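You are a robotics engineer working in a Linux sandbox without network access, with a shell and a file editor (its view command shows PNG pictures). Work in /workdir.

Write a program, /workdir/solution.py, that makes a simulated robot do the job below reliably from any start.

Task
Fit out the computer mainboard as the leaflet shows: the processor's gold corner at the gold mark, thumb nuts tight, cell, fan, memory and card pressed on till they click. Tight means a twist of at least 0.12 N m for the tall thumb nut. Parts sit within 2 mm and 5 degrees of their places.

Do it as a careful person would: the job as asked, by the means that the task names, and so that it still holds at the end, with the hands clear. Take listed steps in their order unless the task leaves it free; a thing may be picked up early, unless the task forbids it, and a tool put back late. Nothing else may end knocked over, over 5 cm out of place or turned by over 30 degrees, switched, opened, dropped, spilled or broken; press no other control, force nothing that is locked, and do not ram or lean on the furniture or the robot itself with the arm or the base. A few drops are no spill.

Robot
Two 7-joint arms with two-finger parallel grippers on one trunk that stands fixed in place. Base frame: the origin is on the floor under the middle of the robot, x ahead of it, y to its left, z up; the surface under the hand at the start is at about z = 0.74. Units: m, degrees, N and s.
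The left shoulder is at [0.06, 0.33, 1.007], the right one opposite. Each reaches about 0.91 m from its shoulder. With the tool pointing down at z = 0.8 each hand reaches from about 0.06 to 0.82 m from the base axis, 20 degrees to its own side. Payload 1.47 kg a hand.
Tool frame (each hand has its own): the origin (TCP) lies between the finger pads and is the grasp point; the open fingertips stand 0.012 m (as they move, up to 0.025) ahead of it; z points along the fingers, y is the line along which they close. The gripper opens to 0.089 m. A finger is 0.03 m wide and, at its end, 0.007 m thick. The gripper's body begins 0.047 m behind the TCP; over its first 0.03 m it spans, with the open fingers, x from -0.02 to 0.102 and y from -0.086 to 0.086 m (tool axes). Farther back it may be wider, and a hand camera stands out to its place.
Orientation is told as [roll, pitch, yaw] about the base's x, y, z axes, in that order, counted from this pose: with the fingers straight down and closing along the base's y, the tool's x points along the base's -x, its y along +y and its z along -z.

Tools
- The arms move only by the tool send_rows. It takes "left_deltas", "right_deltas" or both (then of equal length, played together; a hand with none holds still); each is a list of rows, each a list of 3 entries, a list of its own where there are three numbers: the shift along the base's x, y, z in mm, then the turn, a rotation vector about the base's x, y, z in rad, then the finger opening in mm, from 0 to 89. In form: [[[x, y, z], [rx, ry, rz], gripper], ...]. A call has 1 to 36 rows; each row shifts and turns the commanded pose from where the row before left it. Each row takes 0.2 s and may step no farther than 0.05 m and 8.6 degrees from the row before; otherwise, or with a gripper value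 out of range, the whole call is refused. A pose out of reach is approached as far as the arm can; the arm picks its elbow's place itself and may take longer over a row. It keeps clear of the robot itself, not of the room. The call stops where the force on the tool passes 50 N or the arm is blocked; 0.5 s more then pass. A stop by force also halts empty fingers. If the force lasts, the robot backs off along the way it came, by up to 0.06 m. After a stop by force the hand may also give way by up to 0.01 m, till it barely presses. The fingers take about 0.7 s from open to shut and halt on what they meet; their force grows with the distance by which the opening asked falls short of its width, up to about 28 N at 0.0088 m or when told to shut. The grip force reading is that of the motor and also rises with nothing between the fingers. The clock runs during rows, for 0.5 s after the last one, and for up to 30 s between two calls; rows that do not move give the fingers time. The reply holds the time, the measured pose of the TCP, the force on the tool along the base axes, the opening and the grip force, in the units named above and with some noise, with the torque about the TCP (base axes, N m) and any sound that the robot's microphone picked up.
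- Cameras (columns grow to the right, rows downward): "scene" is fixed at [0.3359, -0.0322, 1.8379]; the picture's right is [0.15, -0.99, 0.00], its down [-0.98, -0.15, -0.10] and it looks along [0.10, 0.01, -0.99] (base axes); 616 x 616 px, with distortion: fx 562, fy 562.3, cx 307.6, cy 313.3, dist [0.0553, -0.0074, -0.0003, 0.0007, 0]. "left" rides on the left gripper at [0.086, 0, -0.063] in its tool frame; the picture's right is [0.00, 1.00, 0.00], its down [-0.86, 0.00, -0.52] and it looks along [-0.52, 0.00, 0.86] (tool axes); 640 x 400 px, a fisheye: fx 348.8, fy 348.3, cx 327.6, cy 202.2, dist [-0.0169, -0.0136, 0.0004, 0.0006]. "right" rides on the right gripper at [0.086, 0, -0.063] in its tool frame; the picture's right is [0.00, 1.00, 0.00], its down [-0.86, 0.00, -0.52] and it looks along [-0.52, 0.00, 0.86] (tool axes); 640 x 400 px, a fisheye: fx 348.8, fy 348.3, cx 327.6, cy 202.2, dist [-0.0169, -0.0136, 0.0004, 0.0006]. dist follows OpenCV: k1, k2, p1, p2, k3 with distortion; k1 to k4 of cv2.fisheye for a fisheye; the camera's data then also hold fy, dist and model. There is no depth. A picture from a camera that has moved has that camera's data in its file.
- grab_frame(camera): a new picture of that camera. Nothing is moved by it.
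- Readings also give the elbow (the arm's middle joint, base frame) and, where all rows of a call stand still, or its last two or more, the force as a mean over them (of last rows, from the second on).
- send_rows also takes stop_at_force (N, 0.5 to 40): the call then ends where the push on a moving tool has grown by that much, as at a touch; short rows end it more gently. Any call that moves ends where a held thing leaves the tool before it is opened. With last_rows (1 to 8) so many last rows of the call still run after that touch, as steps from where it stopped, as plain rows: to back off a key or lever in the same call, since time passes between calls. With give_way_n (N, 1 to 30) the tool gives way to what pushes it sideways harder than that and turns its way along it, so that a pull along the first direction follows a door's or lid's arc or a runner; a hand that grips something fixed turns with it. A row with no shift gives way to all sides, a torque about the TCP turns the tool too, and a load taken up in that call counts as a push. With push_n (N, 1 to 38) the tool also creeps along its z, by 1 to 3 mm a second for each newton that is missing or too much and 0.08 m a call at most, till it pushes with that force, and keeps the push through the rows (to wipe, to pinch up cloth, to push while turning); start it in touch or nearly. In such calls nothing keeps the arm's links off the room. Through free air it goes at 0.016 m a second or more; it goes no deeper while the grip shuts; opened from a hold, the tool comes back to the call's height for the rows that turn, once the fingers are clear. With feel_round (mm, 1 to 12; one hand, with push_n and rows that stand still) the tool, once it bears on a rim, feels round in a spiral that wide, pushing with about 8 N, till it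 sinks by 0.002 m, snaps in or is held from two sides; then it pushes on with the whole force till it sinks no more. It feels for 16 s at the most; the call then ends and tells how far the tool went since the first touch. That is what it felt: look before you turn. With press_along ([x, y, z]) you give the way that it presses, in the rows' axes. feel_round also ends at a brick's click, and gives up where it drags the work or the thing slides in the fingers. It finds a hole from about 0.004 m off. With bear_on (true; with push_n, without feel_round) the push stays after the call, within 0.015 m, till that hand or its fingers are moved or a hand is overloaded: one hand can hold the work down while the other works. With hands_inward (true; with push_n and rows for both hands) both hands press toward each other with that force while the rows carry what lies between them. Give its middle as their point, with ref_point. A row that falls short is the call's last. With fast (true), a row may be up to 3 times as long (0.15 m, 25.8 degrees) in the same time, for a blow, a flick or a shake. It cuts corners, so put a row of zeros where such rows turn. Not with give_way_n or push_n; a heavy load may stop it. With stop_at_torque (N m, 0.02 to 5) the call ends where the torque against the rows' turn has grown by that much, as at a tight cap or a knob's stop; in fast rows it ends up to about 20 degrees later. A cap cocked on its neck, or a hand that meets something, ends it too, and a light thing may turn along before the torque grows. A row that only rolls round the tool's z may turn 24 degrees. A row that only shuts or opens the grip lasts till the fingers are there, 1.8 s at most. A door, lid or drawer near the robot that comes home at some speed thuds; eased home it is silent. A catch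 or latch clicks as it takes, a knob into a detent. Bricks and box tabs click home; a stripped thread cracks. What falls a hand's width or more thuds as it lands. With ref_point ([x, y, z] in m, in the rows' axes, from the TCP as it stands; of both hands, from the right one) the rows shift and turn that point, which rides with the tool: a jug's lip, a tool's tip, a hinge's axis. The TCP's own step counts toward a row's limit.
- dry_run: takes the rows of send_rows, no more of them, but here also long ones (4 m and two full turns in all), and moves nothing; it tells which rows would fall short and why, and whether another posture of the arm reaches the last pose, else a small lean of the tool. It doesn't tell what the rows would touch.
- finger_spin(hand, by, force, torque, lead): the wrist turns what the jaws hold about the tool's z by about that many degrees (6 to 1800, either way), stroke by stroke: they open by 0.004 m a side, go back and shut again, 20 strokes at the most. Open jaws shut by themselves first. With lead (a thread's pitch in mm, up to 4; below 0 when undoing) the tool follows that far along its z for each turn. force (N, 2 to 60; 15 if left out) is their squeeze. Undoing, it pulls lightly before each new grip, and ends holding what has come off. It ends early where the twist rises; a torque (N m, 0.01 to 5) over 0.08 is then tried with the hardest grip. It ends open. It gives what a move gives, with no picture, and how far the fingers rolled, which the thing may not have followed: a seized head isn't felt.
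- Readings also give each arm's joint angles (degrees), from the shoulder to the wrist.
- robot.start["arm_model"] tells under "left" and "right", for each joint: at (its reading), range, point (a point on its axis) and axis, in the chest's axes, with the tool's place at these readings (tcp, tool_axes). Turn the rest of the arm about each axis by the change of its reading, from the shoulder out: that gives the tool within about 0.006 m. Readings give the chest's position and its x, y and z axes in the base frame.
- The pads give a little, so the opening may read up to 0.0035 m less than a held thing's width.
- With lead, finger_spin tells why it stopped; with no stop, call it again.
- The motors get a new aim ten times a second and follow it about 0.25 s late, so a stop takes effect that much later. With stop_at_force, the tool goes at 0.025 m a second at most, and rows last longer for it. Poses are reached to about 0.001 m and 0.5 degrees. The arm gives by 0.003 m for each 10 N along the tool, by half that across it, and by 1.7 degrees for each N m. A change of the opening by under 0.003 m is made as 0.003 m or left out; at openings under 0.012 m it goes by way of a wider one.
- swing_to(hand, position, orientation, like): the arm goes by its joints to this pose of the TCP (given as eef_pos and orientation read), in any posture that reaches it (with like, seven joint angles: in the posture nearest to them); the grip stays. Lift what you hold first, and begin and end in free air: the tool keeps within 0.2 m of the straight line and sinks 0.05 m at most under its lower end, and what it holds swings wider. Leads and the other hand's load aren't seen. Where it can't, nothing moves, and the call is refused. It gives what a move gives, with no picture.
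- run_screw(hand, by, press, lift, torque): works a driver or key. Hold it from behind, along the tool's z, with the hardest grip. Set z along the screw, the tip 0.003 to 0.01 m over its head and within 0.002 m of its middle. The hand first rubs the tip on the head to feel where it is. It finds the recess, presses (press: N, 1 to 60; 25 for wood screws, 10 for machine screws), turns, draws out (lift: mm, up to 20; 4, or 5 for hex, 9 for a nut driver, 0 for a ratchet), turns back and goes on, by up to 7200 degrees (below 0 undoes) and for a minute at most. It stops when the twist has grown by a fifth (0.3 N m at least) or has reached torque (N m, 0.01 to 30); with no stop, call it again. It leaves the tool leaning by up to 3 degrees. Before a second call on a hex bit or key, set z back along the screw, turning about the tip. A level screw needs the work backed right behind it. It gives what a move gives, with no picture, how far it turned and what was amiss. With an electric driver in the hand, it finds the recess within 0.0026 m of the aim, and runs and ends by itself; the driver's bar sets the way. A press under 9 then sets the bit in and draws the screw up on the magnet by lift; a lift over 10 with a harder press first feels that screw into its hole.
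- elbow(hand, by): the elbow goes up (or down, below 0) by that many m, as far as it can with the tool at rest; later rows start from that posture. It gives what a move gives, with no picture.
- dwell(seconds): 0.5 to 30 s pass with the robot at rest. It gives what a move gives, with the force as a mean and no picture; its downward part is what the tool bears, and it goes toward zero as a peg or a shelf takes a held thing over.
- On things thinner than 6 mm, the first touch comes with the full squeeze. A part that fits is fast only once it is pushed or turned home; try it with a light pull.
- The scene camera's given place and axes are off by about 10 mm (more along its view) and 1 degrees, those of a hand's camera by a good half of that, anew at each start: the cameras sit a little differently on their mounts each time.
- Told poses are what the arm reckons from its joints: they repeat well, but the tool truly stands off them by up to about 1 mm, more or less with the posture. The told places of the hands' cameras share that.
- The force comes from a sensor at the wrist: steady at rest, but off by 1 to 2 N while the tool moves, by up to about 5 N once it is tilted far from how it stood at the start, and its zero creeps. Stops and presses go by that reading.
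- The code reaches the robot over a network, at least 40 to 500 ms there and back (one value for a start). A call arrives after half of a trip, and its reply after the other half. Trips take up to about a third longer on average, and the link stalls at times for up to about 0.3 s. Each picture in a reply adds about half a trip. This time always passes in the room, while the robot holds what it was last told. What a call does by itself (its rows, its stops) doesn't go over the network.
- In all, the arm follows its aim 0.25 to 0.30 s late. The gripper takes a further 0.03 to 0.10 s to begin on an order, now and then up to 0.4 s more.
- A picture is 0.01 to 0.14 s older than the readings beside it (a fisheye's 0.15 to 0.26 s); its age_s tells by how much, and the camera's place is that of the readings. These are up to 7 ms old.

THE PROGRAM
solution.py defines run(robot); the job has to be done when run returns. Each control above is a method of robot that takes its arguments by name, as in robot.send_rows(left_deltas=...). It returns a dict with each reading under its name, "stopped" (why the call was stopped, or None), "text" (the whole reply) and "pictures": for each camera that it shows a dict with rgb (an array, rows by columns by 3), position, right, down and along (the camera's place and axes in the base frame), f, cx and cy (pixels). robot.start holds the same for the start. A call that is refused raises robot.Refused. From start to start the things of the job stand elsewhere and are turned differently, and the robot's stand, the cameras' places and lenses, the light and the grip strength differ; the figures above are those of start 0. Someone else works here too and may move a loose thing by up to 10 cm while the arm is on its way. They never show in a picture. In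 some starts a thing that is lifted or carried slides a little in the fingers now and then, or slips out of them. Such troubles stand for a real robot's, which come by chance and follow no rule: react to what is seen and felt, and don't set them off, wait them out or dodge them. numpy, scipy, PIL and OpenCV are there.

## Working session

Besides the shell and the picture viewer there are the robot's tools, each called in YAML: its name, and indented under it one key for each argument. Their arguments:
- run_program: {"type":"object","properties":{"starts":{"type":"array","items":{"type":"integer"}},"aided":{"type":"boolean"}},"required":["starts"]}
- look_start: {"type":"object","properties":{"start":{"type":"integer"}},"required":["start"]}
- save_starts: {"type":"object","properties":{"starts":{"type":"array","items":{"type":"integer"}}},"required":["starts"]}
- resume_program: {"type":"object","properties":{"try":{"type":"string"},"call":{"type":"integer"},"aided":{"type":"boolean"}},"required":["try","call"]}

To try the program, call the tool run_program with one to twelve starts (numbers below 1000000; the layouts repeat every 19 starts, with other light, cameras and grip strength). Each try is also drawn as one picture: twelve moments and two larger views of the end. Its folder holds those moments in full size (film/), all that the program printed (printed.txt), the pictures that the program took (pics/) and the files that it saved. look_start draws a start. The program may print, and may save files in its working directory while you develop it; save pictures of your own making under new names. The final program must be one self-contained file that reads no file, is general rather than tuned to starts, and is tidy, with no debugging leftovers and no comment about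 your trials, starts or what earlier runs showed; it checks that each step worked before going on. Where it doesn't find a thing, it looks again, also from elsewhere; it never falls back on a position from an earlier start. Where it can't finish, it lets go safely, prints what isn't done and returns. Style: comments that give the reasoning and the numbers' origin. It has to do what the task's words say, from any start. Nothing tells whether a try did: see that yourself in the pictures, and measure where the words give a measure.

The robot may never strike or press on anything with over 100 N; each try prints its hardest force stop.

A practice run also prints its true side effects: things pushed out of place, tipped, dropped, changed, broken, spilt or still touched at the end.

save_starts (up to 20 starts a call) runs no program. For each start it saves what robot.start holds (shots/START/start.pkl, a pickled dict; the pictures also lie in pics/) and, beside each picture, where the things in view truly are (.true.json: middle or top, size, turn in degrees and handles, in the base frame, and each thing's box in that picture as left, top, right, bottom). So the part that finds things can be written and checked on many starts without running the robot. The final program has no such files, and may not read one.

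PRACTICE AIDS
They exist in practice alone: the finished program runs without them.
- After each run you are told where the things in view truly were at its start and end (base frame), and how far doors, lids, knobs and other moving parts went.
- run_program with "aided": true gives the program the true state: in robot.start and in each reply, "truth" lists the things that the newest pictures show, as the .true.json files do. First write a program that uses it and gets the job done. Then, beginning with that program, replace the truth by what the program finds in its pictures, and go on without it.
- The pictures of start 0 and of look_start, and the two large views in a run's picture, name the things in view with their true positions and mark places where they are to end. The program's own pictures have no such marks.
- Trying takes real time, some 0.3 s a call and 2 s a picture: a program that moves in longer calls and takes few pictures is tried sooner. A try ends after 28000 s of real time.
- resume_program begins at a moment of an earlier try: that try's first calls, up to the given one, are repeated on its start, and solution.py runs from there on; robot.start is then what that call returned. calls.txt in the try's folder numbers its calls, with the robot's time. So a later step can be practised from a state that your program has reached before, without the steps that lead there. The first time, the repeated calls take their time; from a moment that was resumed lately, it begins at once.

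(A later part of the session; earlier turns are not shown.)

run_program:
  starts: [252,253,256,257,261,262,263,264,265,247]

```text
start 252: the program ran to its end; ended at 1976 s after 1100 calls; force stops 0; side effects: none; picture: runs/033_start252/film.png
truly, at the start (base frame, m): computer mainboard middle [0.583, 0.095, 0.761], turned 86.0 degrees; processor middle [0.56, 0.305, 0.753], turned -90.0 degrees; finned heat sink middle [0.38, -0.037, 0.759], turned -39.0 degrees; nylon spacer middle [0.497, 0.241, 0.746], turned 135.0 degrees; nylon spacer middle [0.592, 0.455, 0.75], turned -160.0 degrees; nylon spacer middle [0.494, 0.392, 0.746], turned -54.0 degrees; nylon spacer middle [0.396, 0.262, 0.746], turned 52.0 degrees; coin cell middle [0.56, 0.39, 0.753], turned -90.0 degrees; tall thumb nut middle [0.821, 0.373, 0.747], turned 72.0 degrees; tall thumb nut middle [0.743, 0.323, 0.749], turned 149.0 degrees; tall thumb nut middle [0.663, 0.306, 0.752], turned 54.0 degrees; tall thumb nut middle [0.754, 0.201, 0.748], turned -47.0 degrees; square fan middle [0.494, -0.227, 0.747], turned -58.0 degrees; memory stick middle [0.656, -0.062, 0.761], turned -89.0 degrees; memory stick middle [0.657, -0.104, 0.761], turned -89.0 degrees; network card middle [0.738, -0.22, 0.751], turned 16.0 degrees
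truly, at the end (base frame, m): computer mainboard middle [0.582, 0.095, 0.761], turned 86.0 degrees; processor middle [0.549, 0.079, 0.762], turned 86.0 degrees; finned heat sink middle [0.549, 0.078, 0.783], turned -94.0 degrees; nylon spacer middle [0.585, 0.039, 0.762], turned 106.0 degrees; nylon spacer middle [0.59, 0.114, 0.762], turned 145.0 degrees; nylon spacer middle [0.509, 0.044, 0.762], turned -72.0 degrees; nylon spacer middle [0.515, 0.119, 0.762], turned 53.0 degrees; coin cell middle [0.62, 0.034, 0.759], turned 176.0 degrees; tall thumb nut middle [0.584, 0.039, 0.793], turned 72.0 degrees; tall thumb nut middle [0.589, 0.114, 0.793], turned 173.0 degrees; tall thumb nut middle [0.509, 0.044, 0.793], turned -179.0 degrees; tall thumb nut middle [0.514, 0.119, 0.793], turned -83.0 degrees; square fan middle [0.549, 0.078, 0.805], turned -94.0 degrees; memory stick middle [0.564, 0.15, 0.774], turned 86.0 degrees; memory stick middle [0.724, -0.08, 0.75], turned -77.0 degrees; network card middle [0.738, -0.22, 0.751], turned 16.0 degrees
the memory stick has slipped out of the fingers; trying again
the fingers did not get hold of the memory stick; trying again
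the fingers did not get hold of the memory stick; trying again
the memory stick lies otherwise than it seemed; trying again
the memory stick lies otherwise than it seemed; trying again
the memory stick lies otherwise than it seemed; trying again
Stopped, as the memory stick could not be fitted. Not done: 1 x memory stick, 1 x card

start 253: the program ran to its end; ended at 1722 s after 972 calls; force stops 0; side effects: none; picture: runs/033_start253/film.png
truly, at the start (base frame, m): computer mainboard middle [0.602, 0.101, 0.761], turned -91.0 degrees; processor middle [0.56, 0.305, 0.753], turned -90.0 degrees; finned heat sink middle [0.447, -0.115, 0.759], turned 37.0 degrees; nylon spacer middle [0.737, 0.145, 0.746], turned 132.0 degrees; nylon spacer middle [0.467, 0.198, 0.746], turned 7.0 degrees; nylon spacer middle [0.762, 0.405, 0.746], turned -24.0 degrees; nylon spacer middle [0.749, 0.078, 0.746], turned -25.0 degrees; coin cell middle [0.56, 0.39, 0.753], turned -90.0 degrees; tall thumb nut middle [0.708, 0.524, 0.747], turned 3.0 degrees; tall thumb nut middle [0.705, 0.446, 0.752], turned -89.0 degrees; tall thumb nut middle [0.658, 0.322, 0.752], turned -73.0 degrees; tall thumb nut middle [0.718, 0.306, 0.751], turned 2.0 degrees; square fan middle [0.572, -0.317, 0.747], turned -42.0 degrees; memory stick middle [0.648, -0.079, 0.761], turned -91.0 degrees; memory stick middle [0.647, -0.121, 0.761], turned -91.0 degrees; network card middle [0.664, -0.214, 0.752], turned -91.0 degrees
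truly, at the end (base frame, m): computer mainboard middle [0.602, 0.101, 0.761], turned -91.0 degrees; finned heat sink middle [0.634, 0.118, 0.783], turned 89.0 degrees; nylon spacer middle [0.596, 0.081, 0.762], turned -71.0 degrees; nylon spacer middle [0.597, 0.156, 0.762], turned -148.0 degrees; nylon spacer middle [0.673, 0.156, 0.762], turned 68.0 degrees; coin cell middle [0.561, 0.159, 0.759], turned -90.0 degrees; tall thumb nut middle [0.597, 0.156, 0.793], turned 6.0 degrees; tall thumb nut middle [0.672, 0.155, 0.793], turned 153.0 degrees; tall thumb nut middle [0.672, 0.08, 0.793], turned 54.0 degrees; tall thumb nut middle [0.597, 0.081, 0.793], turned 126.0 degrees; square fan middle [0.634, 0.118, 0.805], turned -1.0 degrees; memory stick middle [0.623, 0.027, 0.774], turned -91.0 degrees; memory stick middle [0.624, 0.047, 0.774], turned -91.0 degrees; network card middle [0.531, 0.131, 0.789], turned -91.0 degrees; peg rest middle [0.628, 0.36, 0.748], turned -90.0 degrees; card rest middle [0.646, -0.153, 0.746], turned -91.0 degrees

start 256: the program ran to its end; ended at 2031 s after 1219 calls; force stops 0; side effects: none; picture: runs/033_start256/film.png
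truly, at the start (base frame, m): computer mainboard middle [0.656, 0.104, 0.761], turned 84.0 degrees; processor middle [0.521, 0.297, 0.753], turned -84.0 degrees; finned heat sink middle [0.452, 0.184, 0.759], turned 0.0 degrees; nylon spacer middle [0.597, 0.493, 0.746], turned 95.0 degrees; nylon spacer middle [0.731, 0.37, 0.746], turned 139.0 degrees; nylon spacer middle [0.603, 0.368, 0.75], turned -83.0 degrees; nylon spacer middle [0.51, 0.413, 0.75], turned -130.0 degrees; coin cell middle [0.513, 0.381, 0.753], turned -84.0 degrees; tall thumb nut middle [0.666, 0.544, 0.747], turned 51.0 degrees; tall thumb nut middle [0.781, 0.376, 0.747], turned -67.0 degrees; tall thumb nut middle [0.653, 0.341, 0.766], turned 96.0 degrees; tall thumb nut middle [0.732, 0.333, 0.748], turned 179.0 degrees; square fan middle [0.551, -0.306, 0.747], turned -66.0 degrees; memory stick middle [0.688, -0.066, 0.761], turned -96.0 degrees; memory stick middle [0.684, -0.107, 0.761], turned -96.0 degrees; network card middle [0.753, -0.222, 0.751], turned 81.0 degrees
truly, at the end (base frame, m): computer mainboard middle [0.656, 0.104, 0.761], turned 84.0 degrees; finned heat sink middle [0.621, 0.089, 0.783], turned 83.0 degrees; nylon spacer middle [0.663, 0.123, 0.762], turned -27.0 degrees; nylon spacer middle [0.656, 0.048, 0.762], turned 154.0 degrees; nylon spacer middle [0.58, 0.056, 0.762], turned 140.0 degrees; coin cell middle [0.691, 0.041, 0.759], turned -175.0 degrees; tall thumb nut middle [0.655, 0.048, 0.793], turned 137.0 degrees; tall thumb nut middle [0.589, 0.131, 0.793], turned 139.0 degrees; tall thumb nut middle [0.663, 0.122, 0.793], turned -23.0 degrees; tall thumb nut middle [0.581, 0.056, 0.793], turned -130.0 degrees; square fan middle [0.621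, 0.089, 0.805], turned 84.0 degrees; memory stick middle [0.642, 0.179, 0.774], turned 84.0 degrees; memory stick middle [0.64, 0.159, 0.774], turned 84.0 degrees; network card middle [0.724, 0.066, 0.789], turned 83.0 degrees; peg rest middle [0.583, 0.358, 0.748], turned -84.0 degrees
the fingers did not get hold of the heat sink; trying again
the fan has slipped out of the fingers; trying again
the fan has slipped out of the fingers; trying again
the memory stick has slipped out of the fingers; trying again

start 257: the program ran to its end; ended at 2173 s after 1066 calls; force stops 0; side effects: none; picture: runs/033_start257/film.png
truly, at the start (base frame, m): computer mainboard middle [0.666, 0.054, 0.761], turned -85.0 degrees; processor middle [0.51, 0.248, 0.753], turned -85.0 degrees; finned heat sink middle [0.563, -0.178, 0.759], turned -101.0 degrees; nylon spacer middle [0.654, 0.253, 0.75], turned -141.0 degrees; nylon spacer middle [0.477, 0.385, 0.75], turned -132.0 degrees; nylon spacer middle [0.52, 0.154, 0.746], turned 99.0 degrees; nylon spacer middle [0.763, 0.381, 0.746], turned -70.0 degrees; coin cell middle [0.503, 0.332, 0.753], turned -85.0 degrees; tall thumb nut middle [0.819, 0.35, 0.748], turned 65.0 degrees; tall thumb nut middle [0.643, 0.366, 0.752], turned -8.0 degrees; tall thumb nut middle [0.691, 0.299, 0.749], turned -135.0 degrees; tall thumb nut middle [0.68, 0.22, 0.75], turned -71.0 degrees; square fan middle [0.504, -0.347, 0.747], turned -127.0 degrees; memory stick middle [0.733, -0.106, 0.761], turned -90.0 degrees; memory stick middle [0.733, -0.148, 0.761], turned -90.0 degrees; network card middle [0.766, -0.262, 0.752], turned -118.0 degrees
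truly, at the end (base frame, m): computer mainboard middle [0.666, 0.054, 0.761], turned -85.0 degrees; finned heat sink middle [0.697, 0.075, 0.783], turned -85.0 degrees; nylon spacer middle [0.655, 0.109, 0.762], turned 61.0 degrees; nylon spacer middle [0.662, 0.035, 0.762], turned 63.0 degrees; nylon spacer middle [0.731, 0.116, 0.762], turned 170.0 degrees; coin cell middle [0.619, 0.108, 0.759], turned 103.0 degrees; tall thumb nut middle [0.737, 0.041, 0.793], turned 12.0 degrees; tall thumb nut middle [0.73, 0.116, 0.793], turned 58.0 degrees; tall thumb nut middle [0.662, 0.034, 0.793], turned -127.0 degrees; tall thumb nut middle [0.655, 0.109, 0.793], turned 50.0 degrees; square fan middle [0.697, 0.075, 0.805], turned -85.0 degrees; memory stick middle [0.694, -0.017, 0.774], turned -85.0 degrees; memory stick middle [0.693, 0.003, 0.774], turned -85.0 degrees; network card middle [0.592, 0.077, 0.789], turned -85.0 degrees; peg rest middle [0.573, 0.309, 0.748], turned -85.0 degrees
the memory stick has slipped out of the fingers; trying again

start 261: the program ran to its end; ended at 1688 s after 965 calls; force stops 0; side effects: none; picture: runs/033_start261/film.png
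truly, at the start (base frame, m): computer mainboard middle [0.602, 0.108, 0.761], turned -92.0 degrees; processor middle [0.56, 0.305, 0.753], turned -90.0 degrees; finned heat sink middle [0.487, -0.095, 0.759], turned -142.0 degrees; nylon spacer middle [0.47, 0.36, 0.746], turned -104.0 degrees; nylon spacer middle [0.759, 0.239, 0.746], turned 147.0 degrees; nylon spacer middle [0.472, 0.41, 0.746], turned -44.0 degrees; nylon spacer middle [0.448, 0.241, 0.746], turned 55.0 degrees; coin cell middle [0.56, 0.39, 0.753], turned -90.0 degrees; tall thumb nut middle [0.659, 0.414, 0.752], turned 128.0 degrees; tall thumb nut middle [0.8, 0.405, 0.747], turned 46.0 degrees; tall thumb nut middle [0.678, 0.339, 0.752], turned -149.0 degrees; tall thumb nut middle [0.713, 0.257, 0.75], turned -61.0 degrees; square fan middle [0.426, -0.237, 0.747], turned 29.0 degrees; memory stick middle [0.653, -0.048, 0.761], turned -82.0 degrees; memory stick middle [0.658, -0.09, 0.761], turned -82.0 degrees; network card middle [0.712, -0.113, 0.751], turned -176.0 degrees
truly, at the end (base frame, m): computer mainboard middle [0.601, 0.108, 0.761], turned -92.0 degrees; finned heat sink middle [0.634, 0.125, 0.783], turned -91.0 degrees; nylon spacer middle [0.595, 0.089, 0.762], turned -68.0 degrees; nylon spacer middle [0.598, 0.163, 0.762], turned 129.0 degrees; nylon spacer middle [0.673, 0.161, 0.762], turned -158.0 degrees; coin cell middle [0.561, 0.167, 0.759], turned 88.0 degrees; tall thumb nut middle [0.595, 0.089, 0.793], turned 112.0 degrees; tall thumb nut middle [0.67, 0.086, 0.793], turned 65.0 degrees; tall thumb nut middle [0.673, 0.161, 0.793], turned 61.0 degrees; tall thumb nut middle [0.598, 0.164, 0.793], turned 75.0 degrees; square fan middle [0.634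, 0.125, 0.805], turned 88.0 degrees; memory stick middle [0.621, 0.035, 0.774], turned -92.0 degrees; memory stick middle [0.622, 0.054, 0.774], turned -92.0 degrees; network card middle [0.531, 0.14, 0.789], turned -92.0 degrees; peg rest middle [0.628, 0.36, 0.748], turned -90.0 degrees

start 262: the program ran to its end; ended at 1837 s after 1005 calls; force stops 0; side effects: none; picture: runs/033_start262/film.png
truly, at the start (base frame, m): computer mainboard middle [0.638, -0.034, 0.761], turned -96.0 degrees; processor middle [0.541, 0.151, 0.753], turned -91.0 degrees; finned heat sink middle [0.397, -0.239, 0.759], turned -125.0 degrees; nylon spacer middle [0.714, 0.362, 0.746], turned 44.0 degrees; nylon spacer middle [0.484, 0.001, 0.746], turned -148.0 degrees; nylon spacer middle [0.47, 0.065, 0.746], turned 32.0 degrees; nylon spacer middle [0.645, 0.39, 0.746], turned -98.0 degrees; coin cell middle [0.543, 0.236, 0.753], turned -91.0 degrees; tall thumb nut middle [0.65, 0.258, 0.751], turned -71.0 degrees; tall thumb nut middle [0.859, 0.211, 0.747], turned 69.0 degrees; tall thumb nut middle [0.718, 0.175, 0.749], turned 24.0 degrees; tall thumb nut middle [0.761, 0.172, 0.748], turned -89.0 degrees; square fan middle [0.455, -0.12, 0.747], turned 100.0 degrees; memory stick middle [0.689, -0.257, 0.761], turned -96.0 degrees; memory stick middle [0.685, -0.299, 0.761], turned -96.0 degrees; network card middle [0.67, -0.434, 0.751], turned 175.0 degrees
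truly, at the end (base frame, m): computer mainboard middle [0.638, -0.034, 0.761], turned -96.0 degrees; finned heat sink middle [0.671, -0.019, 0.783], turned -96.0 degrees; nylon spacer middle [0.638, 0.023, 0.762], turned -30.0 degrees; nylon spacer middle [0.713, 0.014, 0.762], turned -12.0 degrees; nylon spacer middle [0.63, -0.052, 0.762], turned 96.0 degrees; coin cell middle [0.602, 0.029, 0.759], turned 172.0 degrees; tall thumb nut middle [0.63, -0.052, 0.793], turned 146.0 degrees; tall thumb nut middle [0.713, 0.014, 0.793], turned 112.0 degrees; tall thumb nut middle [0.704, -0.061, 0.793], turned 44.0 degrees; tall thumb nut middle [0.638, 0.022, 0.793], turned 170.0 degrees; square fan middle [0.671, -0.019, 0.805], turned -6.0 degrees; memory stick middle [0.654, -0.09, 0.774], turned -96.0 degrees; memory stick middle [0.651, -0.109, 0.774], turned -96.0 degrees; network card middle [0.57, 0.004, 0.789], turned -96.0 degrees; peg rest middle [0.61, 0.204, 0.748], turned -91.0 degrees; card rest middle [0.682, -0.331, 0.746], turned -96.0 degrees
the fingers did not get hold of the spacer; trying again
the memory stick lies otherwise than it seemed; trying again

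start 263: the program ran to its end; ended at 2163 s after 1162 calls; force stops 0; side effects: none; picture: runs/033_start263/film.png
truly, at the start (base frame, m): computer mainboard middle [0.605, 0.005, 0.761], turned -87.0 degrees; processor middle [0.457, 0.239, 0.753], turned -98.0 degrees; finned heat sink middle [0.453, -0.182, 0.759], turned -165.0 degrees; nylon spacer middle [0.758, 0.063, 0.746], turned -136.0 degrees; nylon spacer middle [0.592, 0.224, 0.75], turned -92.0 degrees; nylon spacer middle [0.759, -0.057, 0.746], turned -165.0 degrees; nylon spacer middle [0.563, 0.248, 0.75], turned -171.0 degrees; coin cell middle [0.469, 0.323, 0.753], turned -98.0 degrees; tall thumb nut middle [0.727, 0.304, 0.747], turned 142.0 degrees; tall thumb nut middle [0.639, 0.328, 0.75], turned -23.0 degrees; tall thumb nut middle [0.754, 0.172, 0.748], turned -57.0 degrees; tall thumb nut middle [0.666, 0.178, 0.748], turned 160.0 degrees; square fan middle [0.449, -0.295, 0.747], turned 54.0 degrees; memory stick middle [0.66, -0.191, 0.761], turned -85.0 degrees; memory stick middle [0.663, -0.233, 0.761], turned -85.0 degrees; network card middle [0.716, -0.299, 0.752], turned 57.0 degrees
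truly, at the end (base frame, m): computer mainboard middle [0.604, 0.005, 0.761], turned -87.0 degrees; processor middle [0.635, 0.025, 0.762], turned -87.0 degrees; finned heat sink middle [0.635, 0.024, 0.783], turned -87.0 degrees; nylon spacer middle [0.595, 0.06, 0.762], turned -1.0 degrees; nylon spacer middle [0.599, -0.016, 0.762], turned 1.0 degrees; coin cell middle [0.559, 0.06, 0.759], turned 120.0 degrees; tall thumb nut middle [0.675, -0.011, 0.793], turned -170.0 degrees; tall thumb nut middle [0.596, 0.06, 0.793], turned -148.0 degrees; tall thumb nut middle [0.671, 0.064, 0.793], turned 12.0 degrees; tall thumb nut middle [0.6, -0.015, 0.793], turned -148.0 degrees; square fan middle [0.635, 0.024, 0.805], turned 93.0 degrees; memory stick middle [0.629, -0.048, 0.774], turned -87.0 degrees; memory stick middle [0.63, -0.067, 0.774], turned -87.0 degrees; network card middle [0.531, 0.03, 0.789], turned -87.0 degrees; peg rest middle [0.533, 0.284, 0.748], turned -98.0 degrees; card rest middle [0.666, -0.265, 0.746], turned -85.0 degrees
the fingers did not get hold of the processor; trying again
the cell has slipped out of the fingers; trying again
the cell lies otherwise than it seemed; trying again
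the heat sink has slipped out of the fingers; trying again
the thumb nut lies otherwise than it seemed; trying again
the memory stick has slipped out of the fingers; trying again
the card has slipped out of the fingers; trying again

start 264: the program ran to its end; ended at 1606 s after 958 calls; force stops 0; side effects: none; picture: runs/033_start264/film.png
truly, at the start (base frame, m): computer mainboard middle [0.622, 0.052, 0.761], turned -88.0 degrees; processor middle [0.56, 0.255, 0.753], turned -90.0 degrees; finned heat sink middle [0.423, -0.084, 0.759], turned -73.0 degrees; nylon spacer middle [0.477, 0.407, 0.746], turned 143.0 degrees; nylon spacer middle [0.39, 0.283, 0.746], turned 34.0 degrees; nylon spacer middle [0.418, 0.171, 0.746], turned 153.0 degrees; nylon spacer middle [0.684, 0.312, 0.75], turned 94.0 degrees; coin cell middle [0.56, 0.34, 0.753], turned -90.0 degrees; tall thumb nut middle [0.829, 0.39, 0.747], turned 61.0 degrees; tall thumb nut middle [0.74, 0.34, 0.75], turned 35.0 degrees; tall thumb nut middle [0.729, 0.288, 0.75], turned 24.0 degrees; tall thumb nut middle [0.667, 0.207, 0.75], turned -124.0 degrees; square fan middle [0.442, -0.318, 0.747], turned -110.0 degrees; memory stick middle [0.674, -0.102, 0.761], turned -91.0 degrees; memory stick middle [0.673, -0.144, 0.761], turned -91.0 degrees; network card middle [0.628, -0.232, 0.751], turned 95.0 degrees
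truly, at the end (base frame, m): computer mainboard middle [0.621, 0.051, 0.761], turned -88.0 degrees; finned heat sink middle [0.653, 0.07, 0.783], turned -88.0 degrees; nylon spacer middle [0.69, 0.109, 0.762], turned -13.0 degrees; nylon spacer middle [0.617, 0.031, 0.762], turned 9.0 degrees; nylon spacer middle [0.614, 0.106, 0.762], turned 52.0 degrees; coin cell middle [0.578, 0.108, 0.759], turned -177.0 degrees; tall thumb nut middle [0.689, 0.109, 0.793], turned 125.0 degrees; tall thumb nut middle [0.614, 0.107, 0.793], turned -135.0 degrees; tall thumb nut middle [0.692, 0.034, 0.793], turned 39.0 degrees; tall thumb nut middle [0.617, 0.032, 0.793], turned -110.0 degrees; square fan middle [0.653, 0.07, 0.805], turned -178.0 degrees; memory stick middle [0.645, -0.002, 0.774], turned -88.0 degrees; memory stick middle [0.646, -0.021, 0.774], turned -88.0 degrees; network card middle [0.549, 0.079, 0.789], turned -88.0 degrees; peg rest middle [0.628, 0.31, 0.748], turned -90.0 degrees; card rest middle [0.673, -0.176, 0.746], turned -91.0 degrees
the thumb nut lies otherwise than it seemed; trying again

start 265: the program ran to its end; ended at 1768 s after 963 calls; force stops 0; side effects: none; picture: runs/033_start265/film.png
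truly, at the start (base frame, m): computer mainboard middle [0.643, 0.056, 0.761], turned -94.0 degrees; processor middle [0.56, 0.255, 0.753], turned -90.0 degrees; finned heat sink middle [0.461, -0.171, 0.759], turned -163.0 degrees; nylon spacer middle [0.483, 0.421, 0.746], turned -123.0 degrees; nylon spacer middle [0.456, 0.249, 0.746], turned -30.0 degrees; nylon spacer middle [0.45, 0.145, 0.746], turned 86.0 degrees; nylon spacer middle [0.753, 0.245, 0.746], turned -159.0 degrees; coin cell middle [0.56, 0.34, 0.753], turned -90.0 degrees; tall thumb nut middle [0.784, 0.361, 0.748], turned 136.0 degrees; tall thumb nut middle [0.733, 0.31, 0.749], turned -164.0 degrees; tall thumb nut middle [0.696, 0.286, 0.766], turned 90.0 degrees; tall thumb nut middle [0.649, 0.259, 0.752], turned -76.0 degrees; square fan middle [0.418, -0.287, 0.747], turned 102.0 degrees; memory stick middle [0.683, -0.105, 0.761], turned -90.0 degrees; memory stick middle [0.683, -0.147, 0.761], turned -90.0 degrees; network card middle [0.814, -0.298, 0.748], turned -151.0 degrees
truly, at the end (base frame, m): computer mainboard middle [0.642, 0.056, 0.761], turned -93.0 degrees; processor middle [0.675, 0.073, 0.762], turned -93.0 degrees; finned heat sink middle [0.675, 0.073, 0.783], turned -93.0 degrees; nylon spacer middle [0.71, 0.033, 0.762], turned 155.0 degrees; nylon spacer middle [0.715, 0.107, 0.762], turned -138.0 degrees; nylon spacer middle [0.64, 0.113, 0.762], turned 80.0 degrees; nylon spacer middle [0.636, 0.037, 0.762], turned 157.0 degrees; coin cell middle [0.603, 0.117, 0.759], turned 87.0 degrees; tall thumb nut middle [0.71, 0.033, 0.793], turned 12.0 degrees; tall thumb nut middle [0.635, 0.037, 0.793], turned -125.0 degrees; tall thumb nut middle [0.715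, 0.108, 0.793], turned 125.0 degrees; tall thumb nut middle [0.64, 0.112, 0.793], turned 49.0 degrees; square fan middle [0.44, 0.0, 0.747], turned -90.0 degrees; memory stick middle [0.683, -0.105, 0.761], turned -90.0 degrees; memory stick middle [0.683, -0.147, 0.761], turned -90.0 degrees; network card middle [0.814, -0.298, 0.748], turned -151.0 degrees
the fingers did not get hold of the fan; trying again
Stopped, as no fan was found. Not done: 1 x fan, 2 x memory stick, 1 x card

start 247: the program ran to its end; ended at 1968 s after 1021 calls; force stops 0; side effects: none; picture: runs/033_start247/film.png
truly, at the start (base frame, m): computer mainboard middle [0.629, 0.021, 0.761], turned -88.0 degrees; processor middle [0.56, 0.205, 0.753], turned -90.0 degrees; finned heat sink middle [0.524, -0.182, 0.759], turned 176.0 degrees; nylon spacer middle [0.718, 0.228, 0.75], turned -31.0 degrees; nylon spacer middle [0.618, 0.328, 0.75], turned 126.0 degrees; nylon spacer middle [0.388, 0.355, 0.746], turned 30.0 degrees; nylon spacer middle [0.423, 0.043, 0.746], turned 33.0 degrees; coin cell middle [0.56, 0.29, 0.753], turned -90.0 degrees; tall thumb nut middle [0.711, 0.417, 0.747], turned -5.0 degrees; tall thumb nut middle [0.666, 0.306, 0.752], turned -138.0 degrees; tall thumb nut middle [0.664, 0.257, 0.752], turned -75.0 degrees; tall thumb nut middle [0.77, 0.211, 0.747], turned -8.0 degrees; square fan middle [0.394, -0.282, 0.747], turned 132.0 degrees; memory stick middle [0.679, -0.189, 0.761], turned -83.0 degrees; memory stick middle [0.684, -0.231, 0.761], turned -83.0 degrees; network card middle [0.636, -0.314, 0.752], turned -105.0 degrees
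truly, at the end (base frame, m): computer mainboard middle [0.629, 0.021, 0.761], turned -88.0 degrees; finned heat sink middle [0.661, 0.04, 0.783], turned 92.0 degrees; nylon spacer middle [0.624, 0.001, 0.762], turned -25.0 degrees; nylon spacer middle [0.696, 0.079, 0.762], turned 26.0 degrees; nylon spacer middle [0.622, 0.076, 0.762], turned -63.0 degrees; coin cell middle [0.585, 0.078, 0.759], turned -178.0 degrees; tall thumb nut middle [0.624, 0.001, 0.793], turned 174.0 degrees; tall thumb nut middle [0.622, 0.076, 0.793], turned -165.0 degrees; tall thumb nut middle [0.699, 0.004, 0.793], turned 5.0 degrees; tall thumb nut middle [0.696, 0.079, 0.793], turned 95.0 degrees; square fan middle [0.661, 0.04, 0.805], turned -88.0 degrees; memory stick middle [0.653, -0.051, 0.774], turned -88.0 degrees; memory stick middle [0.653, -0.032, 0.774], turned -88.0 degrees; network card middle [0.556, 0.048, 0.789], turned -88.0 degrees; peg rest middle [0.628, 0.26, 0.748], turned -90.0 degrees; card rest middle [0.688, -0.263, 0.746], turned -83.0 degrees
```

View /workdir/runs/033_start265/film.png

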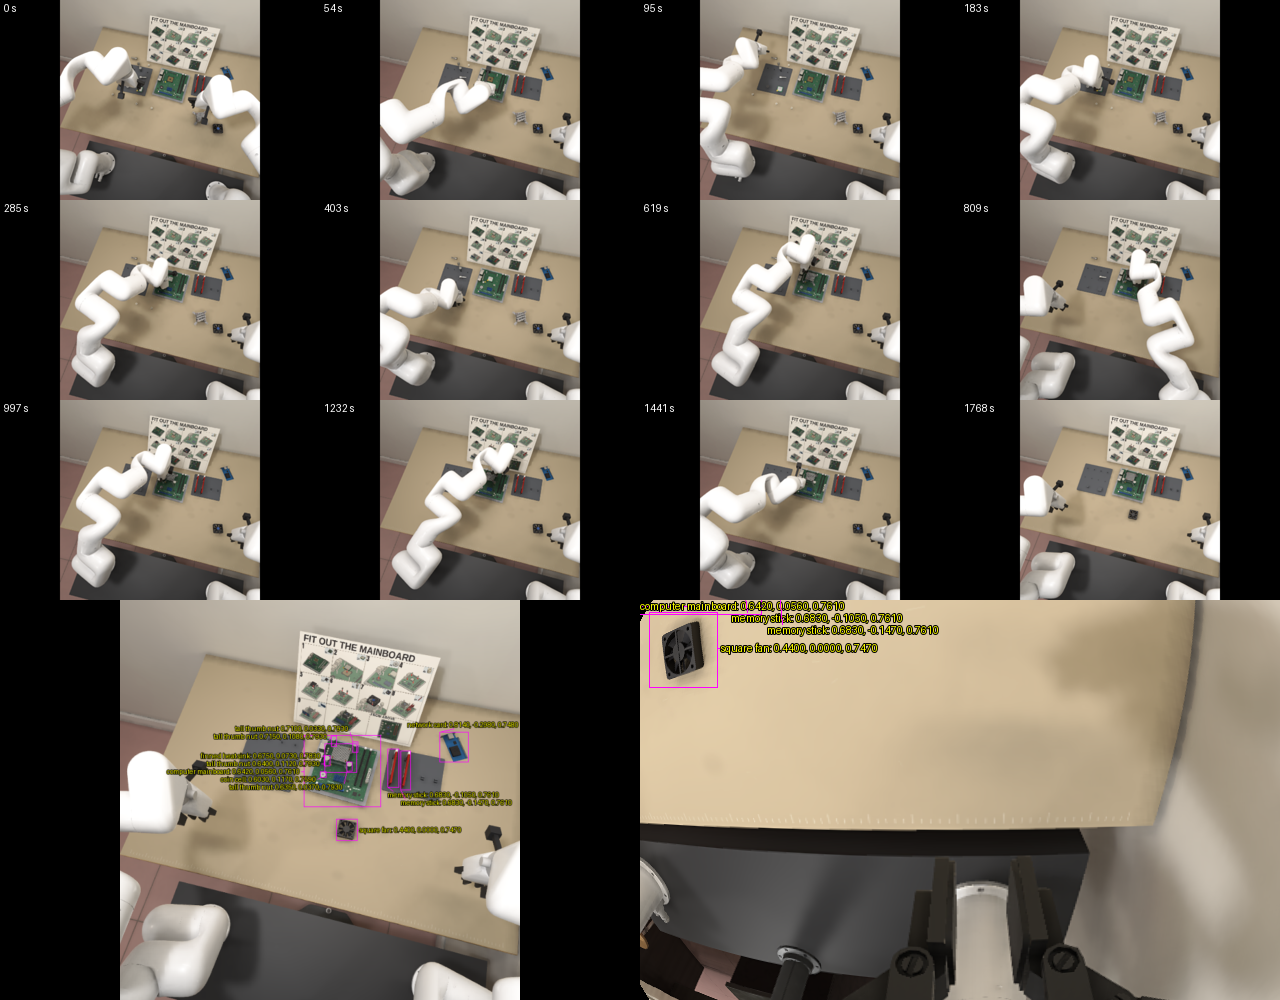

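```bash
cd /workdir; ls runs/033_start265 runs/033_start265/pics | head -20; wc -l runs/033_start265/calls.txt; tail -n 150 runs/033_start265/calls.txt | cut -c1-200 | head -40
```

```text
runs/033_start265:
calls.txt
film
film.png
pics
printed.txt
solution.py

runs/033_start265/pics:
000_left.json
000_left.png
000_right.json
000_right.png
000_scene.json
000_scene.png
006_right.json
006_right.png
010_right.json
010_right.png
014_right.json
963 runs/033_start265/calls.txt
814 1553.1 s grab_frame
815 1556.1 s swing_to
816 1557.4 s send_rows
817 1560.2 s swing_to
818 1561.9 s send_rows
819 1562.1 s grab_frame
820 1565.0 s swing_to
821 1566.3 s send_rows
822 1568.5 s swing_to
823 1569.8 s send_rows
824 1570.0 s grab_frame
825 1571.4 s swing_to
826 1572.7 s send_rows
827 1572.8 s grab_frame
828 1574.3 s swing_to
829 1575.6 s send_rows
830 1575.8 s grab_frame
831 1588.8 s swing_to
832 1590.1 s send_rows
833 1592.8 s swing_to
834 1594.1 s send_rows
835 1594.3 s grab_frame
836 1597.0 s swing_to
837 1598.3 s send_rows
838 1600.5 s swing_to
839 1601.9 s send_rows
840 1602.0 s grab_frame
841 1603.8 s swing_to
842 1605.1 s send_rows
843 1605.3 s grab_frame
844 1607.0 s swing_to
845 1608.3 s send_rows
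846 1608.5 s grab_frame
847 1611.1 s swing_to
848 1612.4 s send_rows
849 1612.6 s grab_frame
850 1614.8 s swing_to
851 1616.9 s send_rows
852 1617.1 s grab_frame
853 1620.1 s swing_to
```

```bash
cd /workdir; cat > sheet.py <<'E'
import sys,glob,cv2,numpy as np,os
run,a,b=sys.argv[1],int(sys.argv[2]),int(sys.argv[3]); cols=int(sys.argv[4]) if len(sys.argv)>4 else 4
d=glob.glob('runs/%03d_start%s'%(int(run.split('_')[0]),run.split('_')[1]))[0]
F=sorted((int(os.path.basename(f).split('_')[0]),f) for f in glob.glob(d+'/pics/*.png'))
F=[(n,f) for n,f in F if a<=n<=b]; w=1600//cols; h=w*400//640
T=[]
for n,f in F:
    im=cv2.resize(cv2.imread(f),(w,h),interpolation=cv2.INTER_AREA); cv2.putText(im,os.path.basename(f)[:-4],(4,16),0,0.55,(0,255,255),2); T.append(im)
while len(T)%cols: T.append(np.zeros_like(T[0]))
cv2.imwrite('/tmp/sheet.png',np.vstack([np.hstack(T[i:i+cols]) for i in range(0,len(T),cols)])); print(len(F))
E
python3 sheet.py 33_265 735 831; sed -n 735,815p runs/033_start265/calls.txt | awk '{printf "%s:%s ",$1,substr($4,1,4)}'
```

```text
6
735:send 736:send 737:send 738:send 739:send 740:send 741:send 742:send 743:send 744:send 745:swin 746:send 747:grab 748:swin 749:send 750:grab 751:swin 752:send 753:grab 754:swin 755:send 756:swin 757:send 758:grab 759:send 760:grab 761:send 762:send 763:send 764:send 765:send 766:send 767:swin 768:send 769:grab 770:swin 771:send 772:grab 773:swin 774:send 775:grab 776:send 777:grab 778:send 779:send 780:send 781:send 782:send 783:send 784:send 785:swin 786:send 787:grab 788:swin 789:send 790:send 791:grab 792:grab 793:send 794:send 795:send 796:send 797:send 798:grab 799:grab 800:send 801:swin 802:send 803:send 804:swin 805:send 806:grab 807:send 808:send 809:send 810:send 811:send 812:swin 813:send 814:grab 815:swin 
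```

View /tmp/sheet.png

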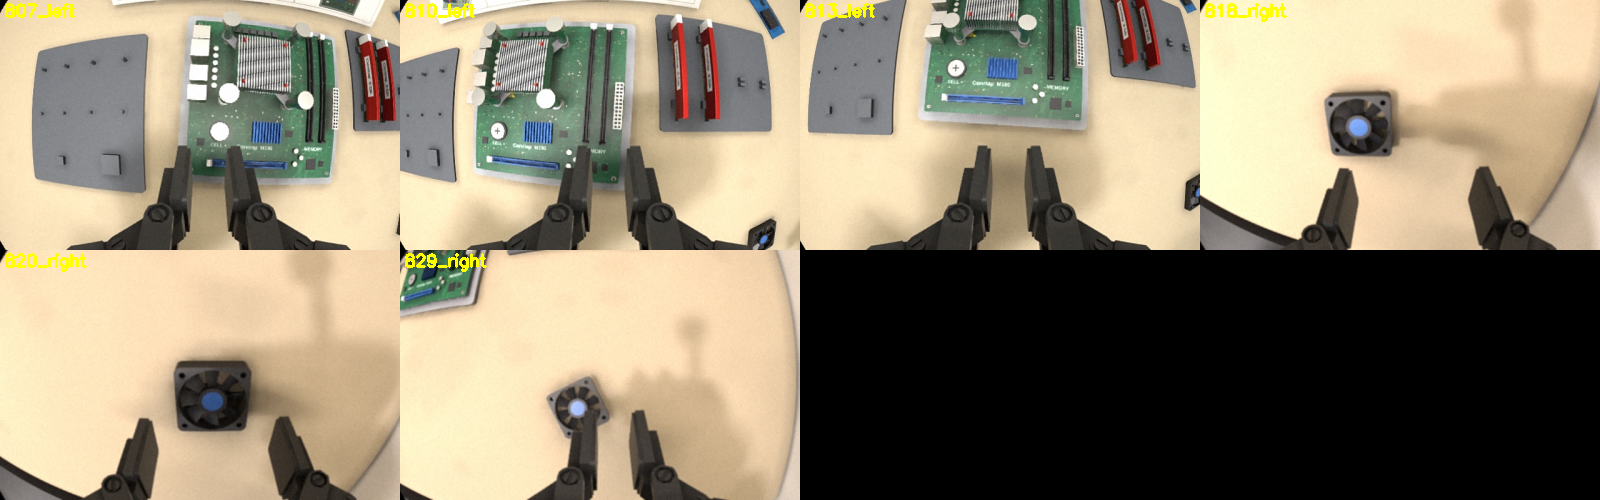

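```bash
cd /workdir; python3 sheet.py 33_265 829 895 3
```

```text
15
```

View /tmp/sheet.png

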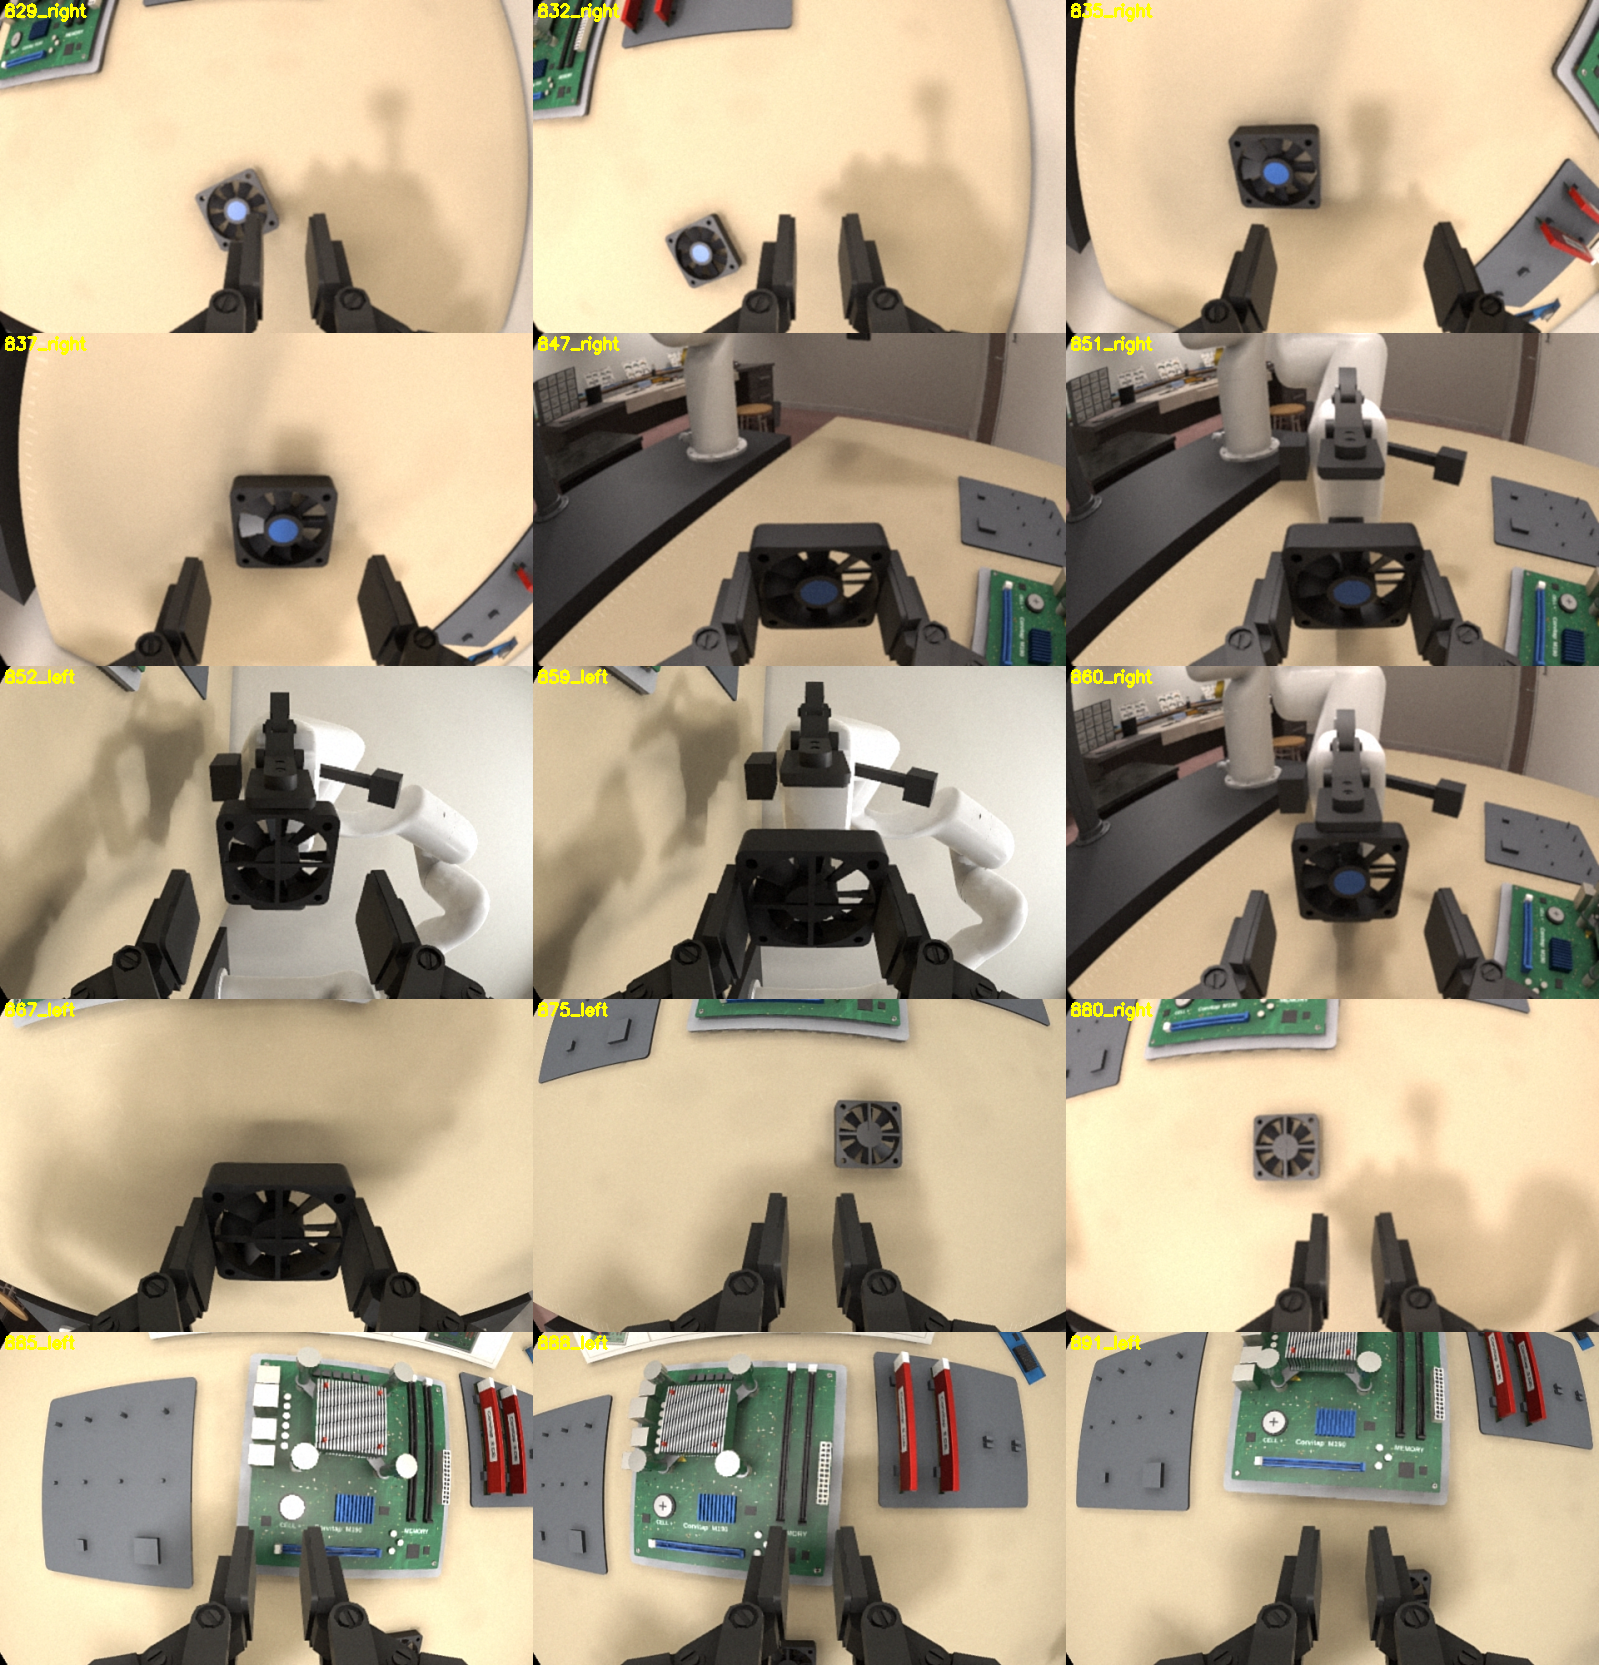

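```bash
cd /workdir; ls runs/033_start252/pics/*.png | sed 's/.*\///; s/.png//' | sort -n | tail -90 | tr '\n' ' '; python3 sheet.py 33_252 905 1030 4
```

```text
504_left 511_right 514_right 524_right 587_left 589_left 600_left 604_left 605_right 611_right 612_left 619_right 622_right 632_right 696_left 698_left 708_left 713_left 714_right 720_right 721_left 728_right 731_right 740_right 805_left 808_left 811_left 816_right 818_right 829_right 832_right 839_right 849_right 850_left 856_right 859_right 866_right 873_right 893_left 896_left 899_left 904_right 906_right 918_left 921_left 924_left 930_right 932_right 943_right 944_left 951_right 954_right 977_right 978_left 985_right 988_right 1010_left 1012_left 1023_right 1026_right 1032_left 1034_left 1044_right 1047_right 1052_left 1054_left 1064_right 1067_right 1071_right 1073_right 1085_right 1088_right 1091_right 1093_right 1101_right 1104_right 1108_right 1110_right 1119_right 1122_right 1125_right 1127_right 1135_right 1138_right 1141_right 1143_right 1151_right 1154_right 1158_right 1160_right 18
```

View /tmp/sheet.png

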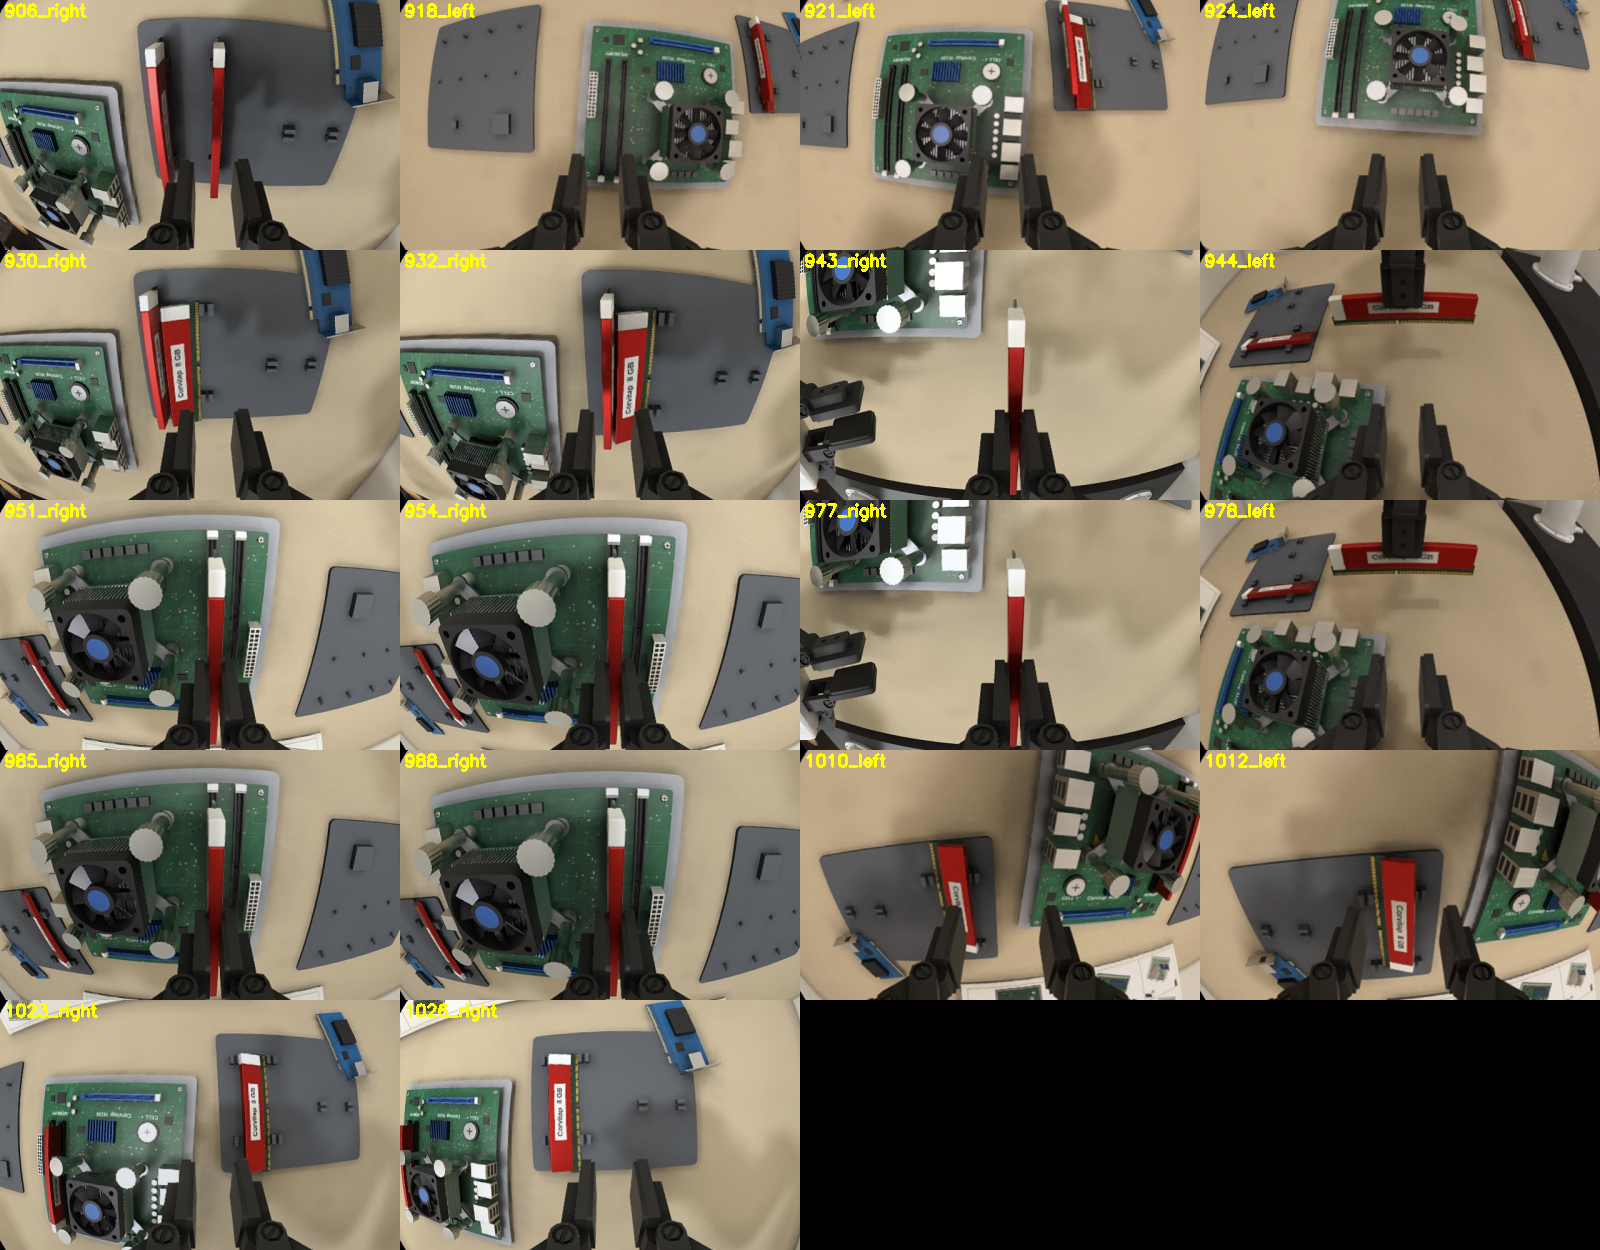

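```bash
cd /workdir; python3 sheet.py 33_252 1030 1170 5; sed -n 945,1100p runs/033_start252/calls.txt | awk '{printf "%s:%s ",$1,substr($4,1,2)}'; sed -n 950,1100p runs/033_start252/calls.txt | grep -v -E '(send_rows|swing_to|grab_frame)$'
```

```text
30
945:se 946:sw 947:se 948:gr 949:se 950:gr 951:se 952:se 953:se 954:se 955:se 956:se 957:sw 958:se 959:sw 960:se 961:gr 962:sw 963:se 964:gr 965:sw 966:se 967:sw 968:se 969:gr 970:se 971:gr 972:sw 973:se 974:se 975:se 976:se 977:sw 978:se 979:sw 980:se 981:gr 982:sw 983:se 984:gr 985:sw 986:se 987:sw 988:se 989:gr 990:se 991:gr 992:sw 993:se 994:se 995:se 996:se 997:sw 998:se 999:sw 1000:se 1001:gr 1002:sw 1003:se 1004:gr 1005:sw 1006:se 1007:gr 1008:se 1009:gr 1010:sw 1011:se 1012:sw 1013:se 1014:se 1015:se 1016:se 1017:sw 1018:se 1019:sw 1020:se 1021:gr 1022:sw 1023:se 1024:gr 1025:sw 1026:se 1027:gr 1028:se 1029:gr 1030:sw 1031:se 1032:se 1033:se 1034:se 1035:sw 1036:se 1037:gr 1038:sw 1039:se 1040:gr 1041:sw 1042:se 1043:gr 1044:se 1045:gr 1046:se 1047:se 1048:se 1049:se 1050:se 1051:se 1052:sw 1053:se 1054:gr 1055:sw 1056:se 1057:gr 1058:sw 1059:se 1060:gr 1061:se 1062:gr 1063:sw 1064:se 1065:se 1066:se 1067:se 1068:sw 1069:se 1070:gr 1071:sw 1072:se 1073:gr 1074:sw 1075:se 1076:gr 1077:se 1078:gr 1079:sw 1080:se 1081:se 1082:se 1083:se 1084:sw 1085:se 1086:gr 1087:sw 1088:se 1089:gr 1090:sw 1091:se 1092:gr 1093:se 1094:gr 1095:sw 1096:se 1097:se 1098:se 1099:sw 1100:se 
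```

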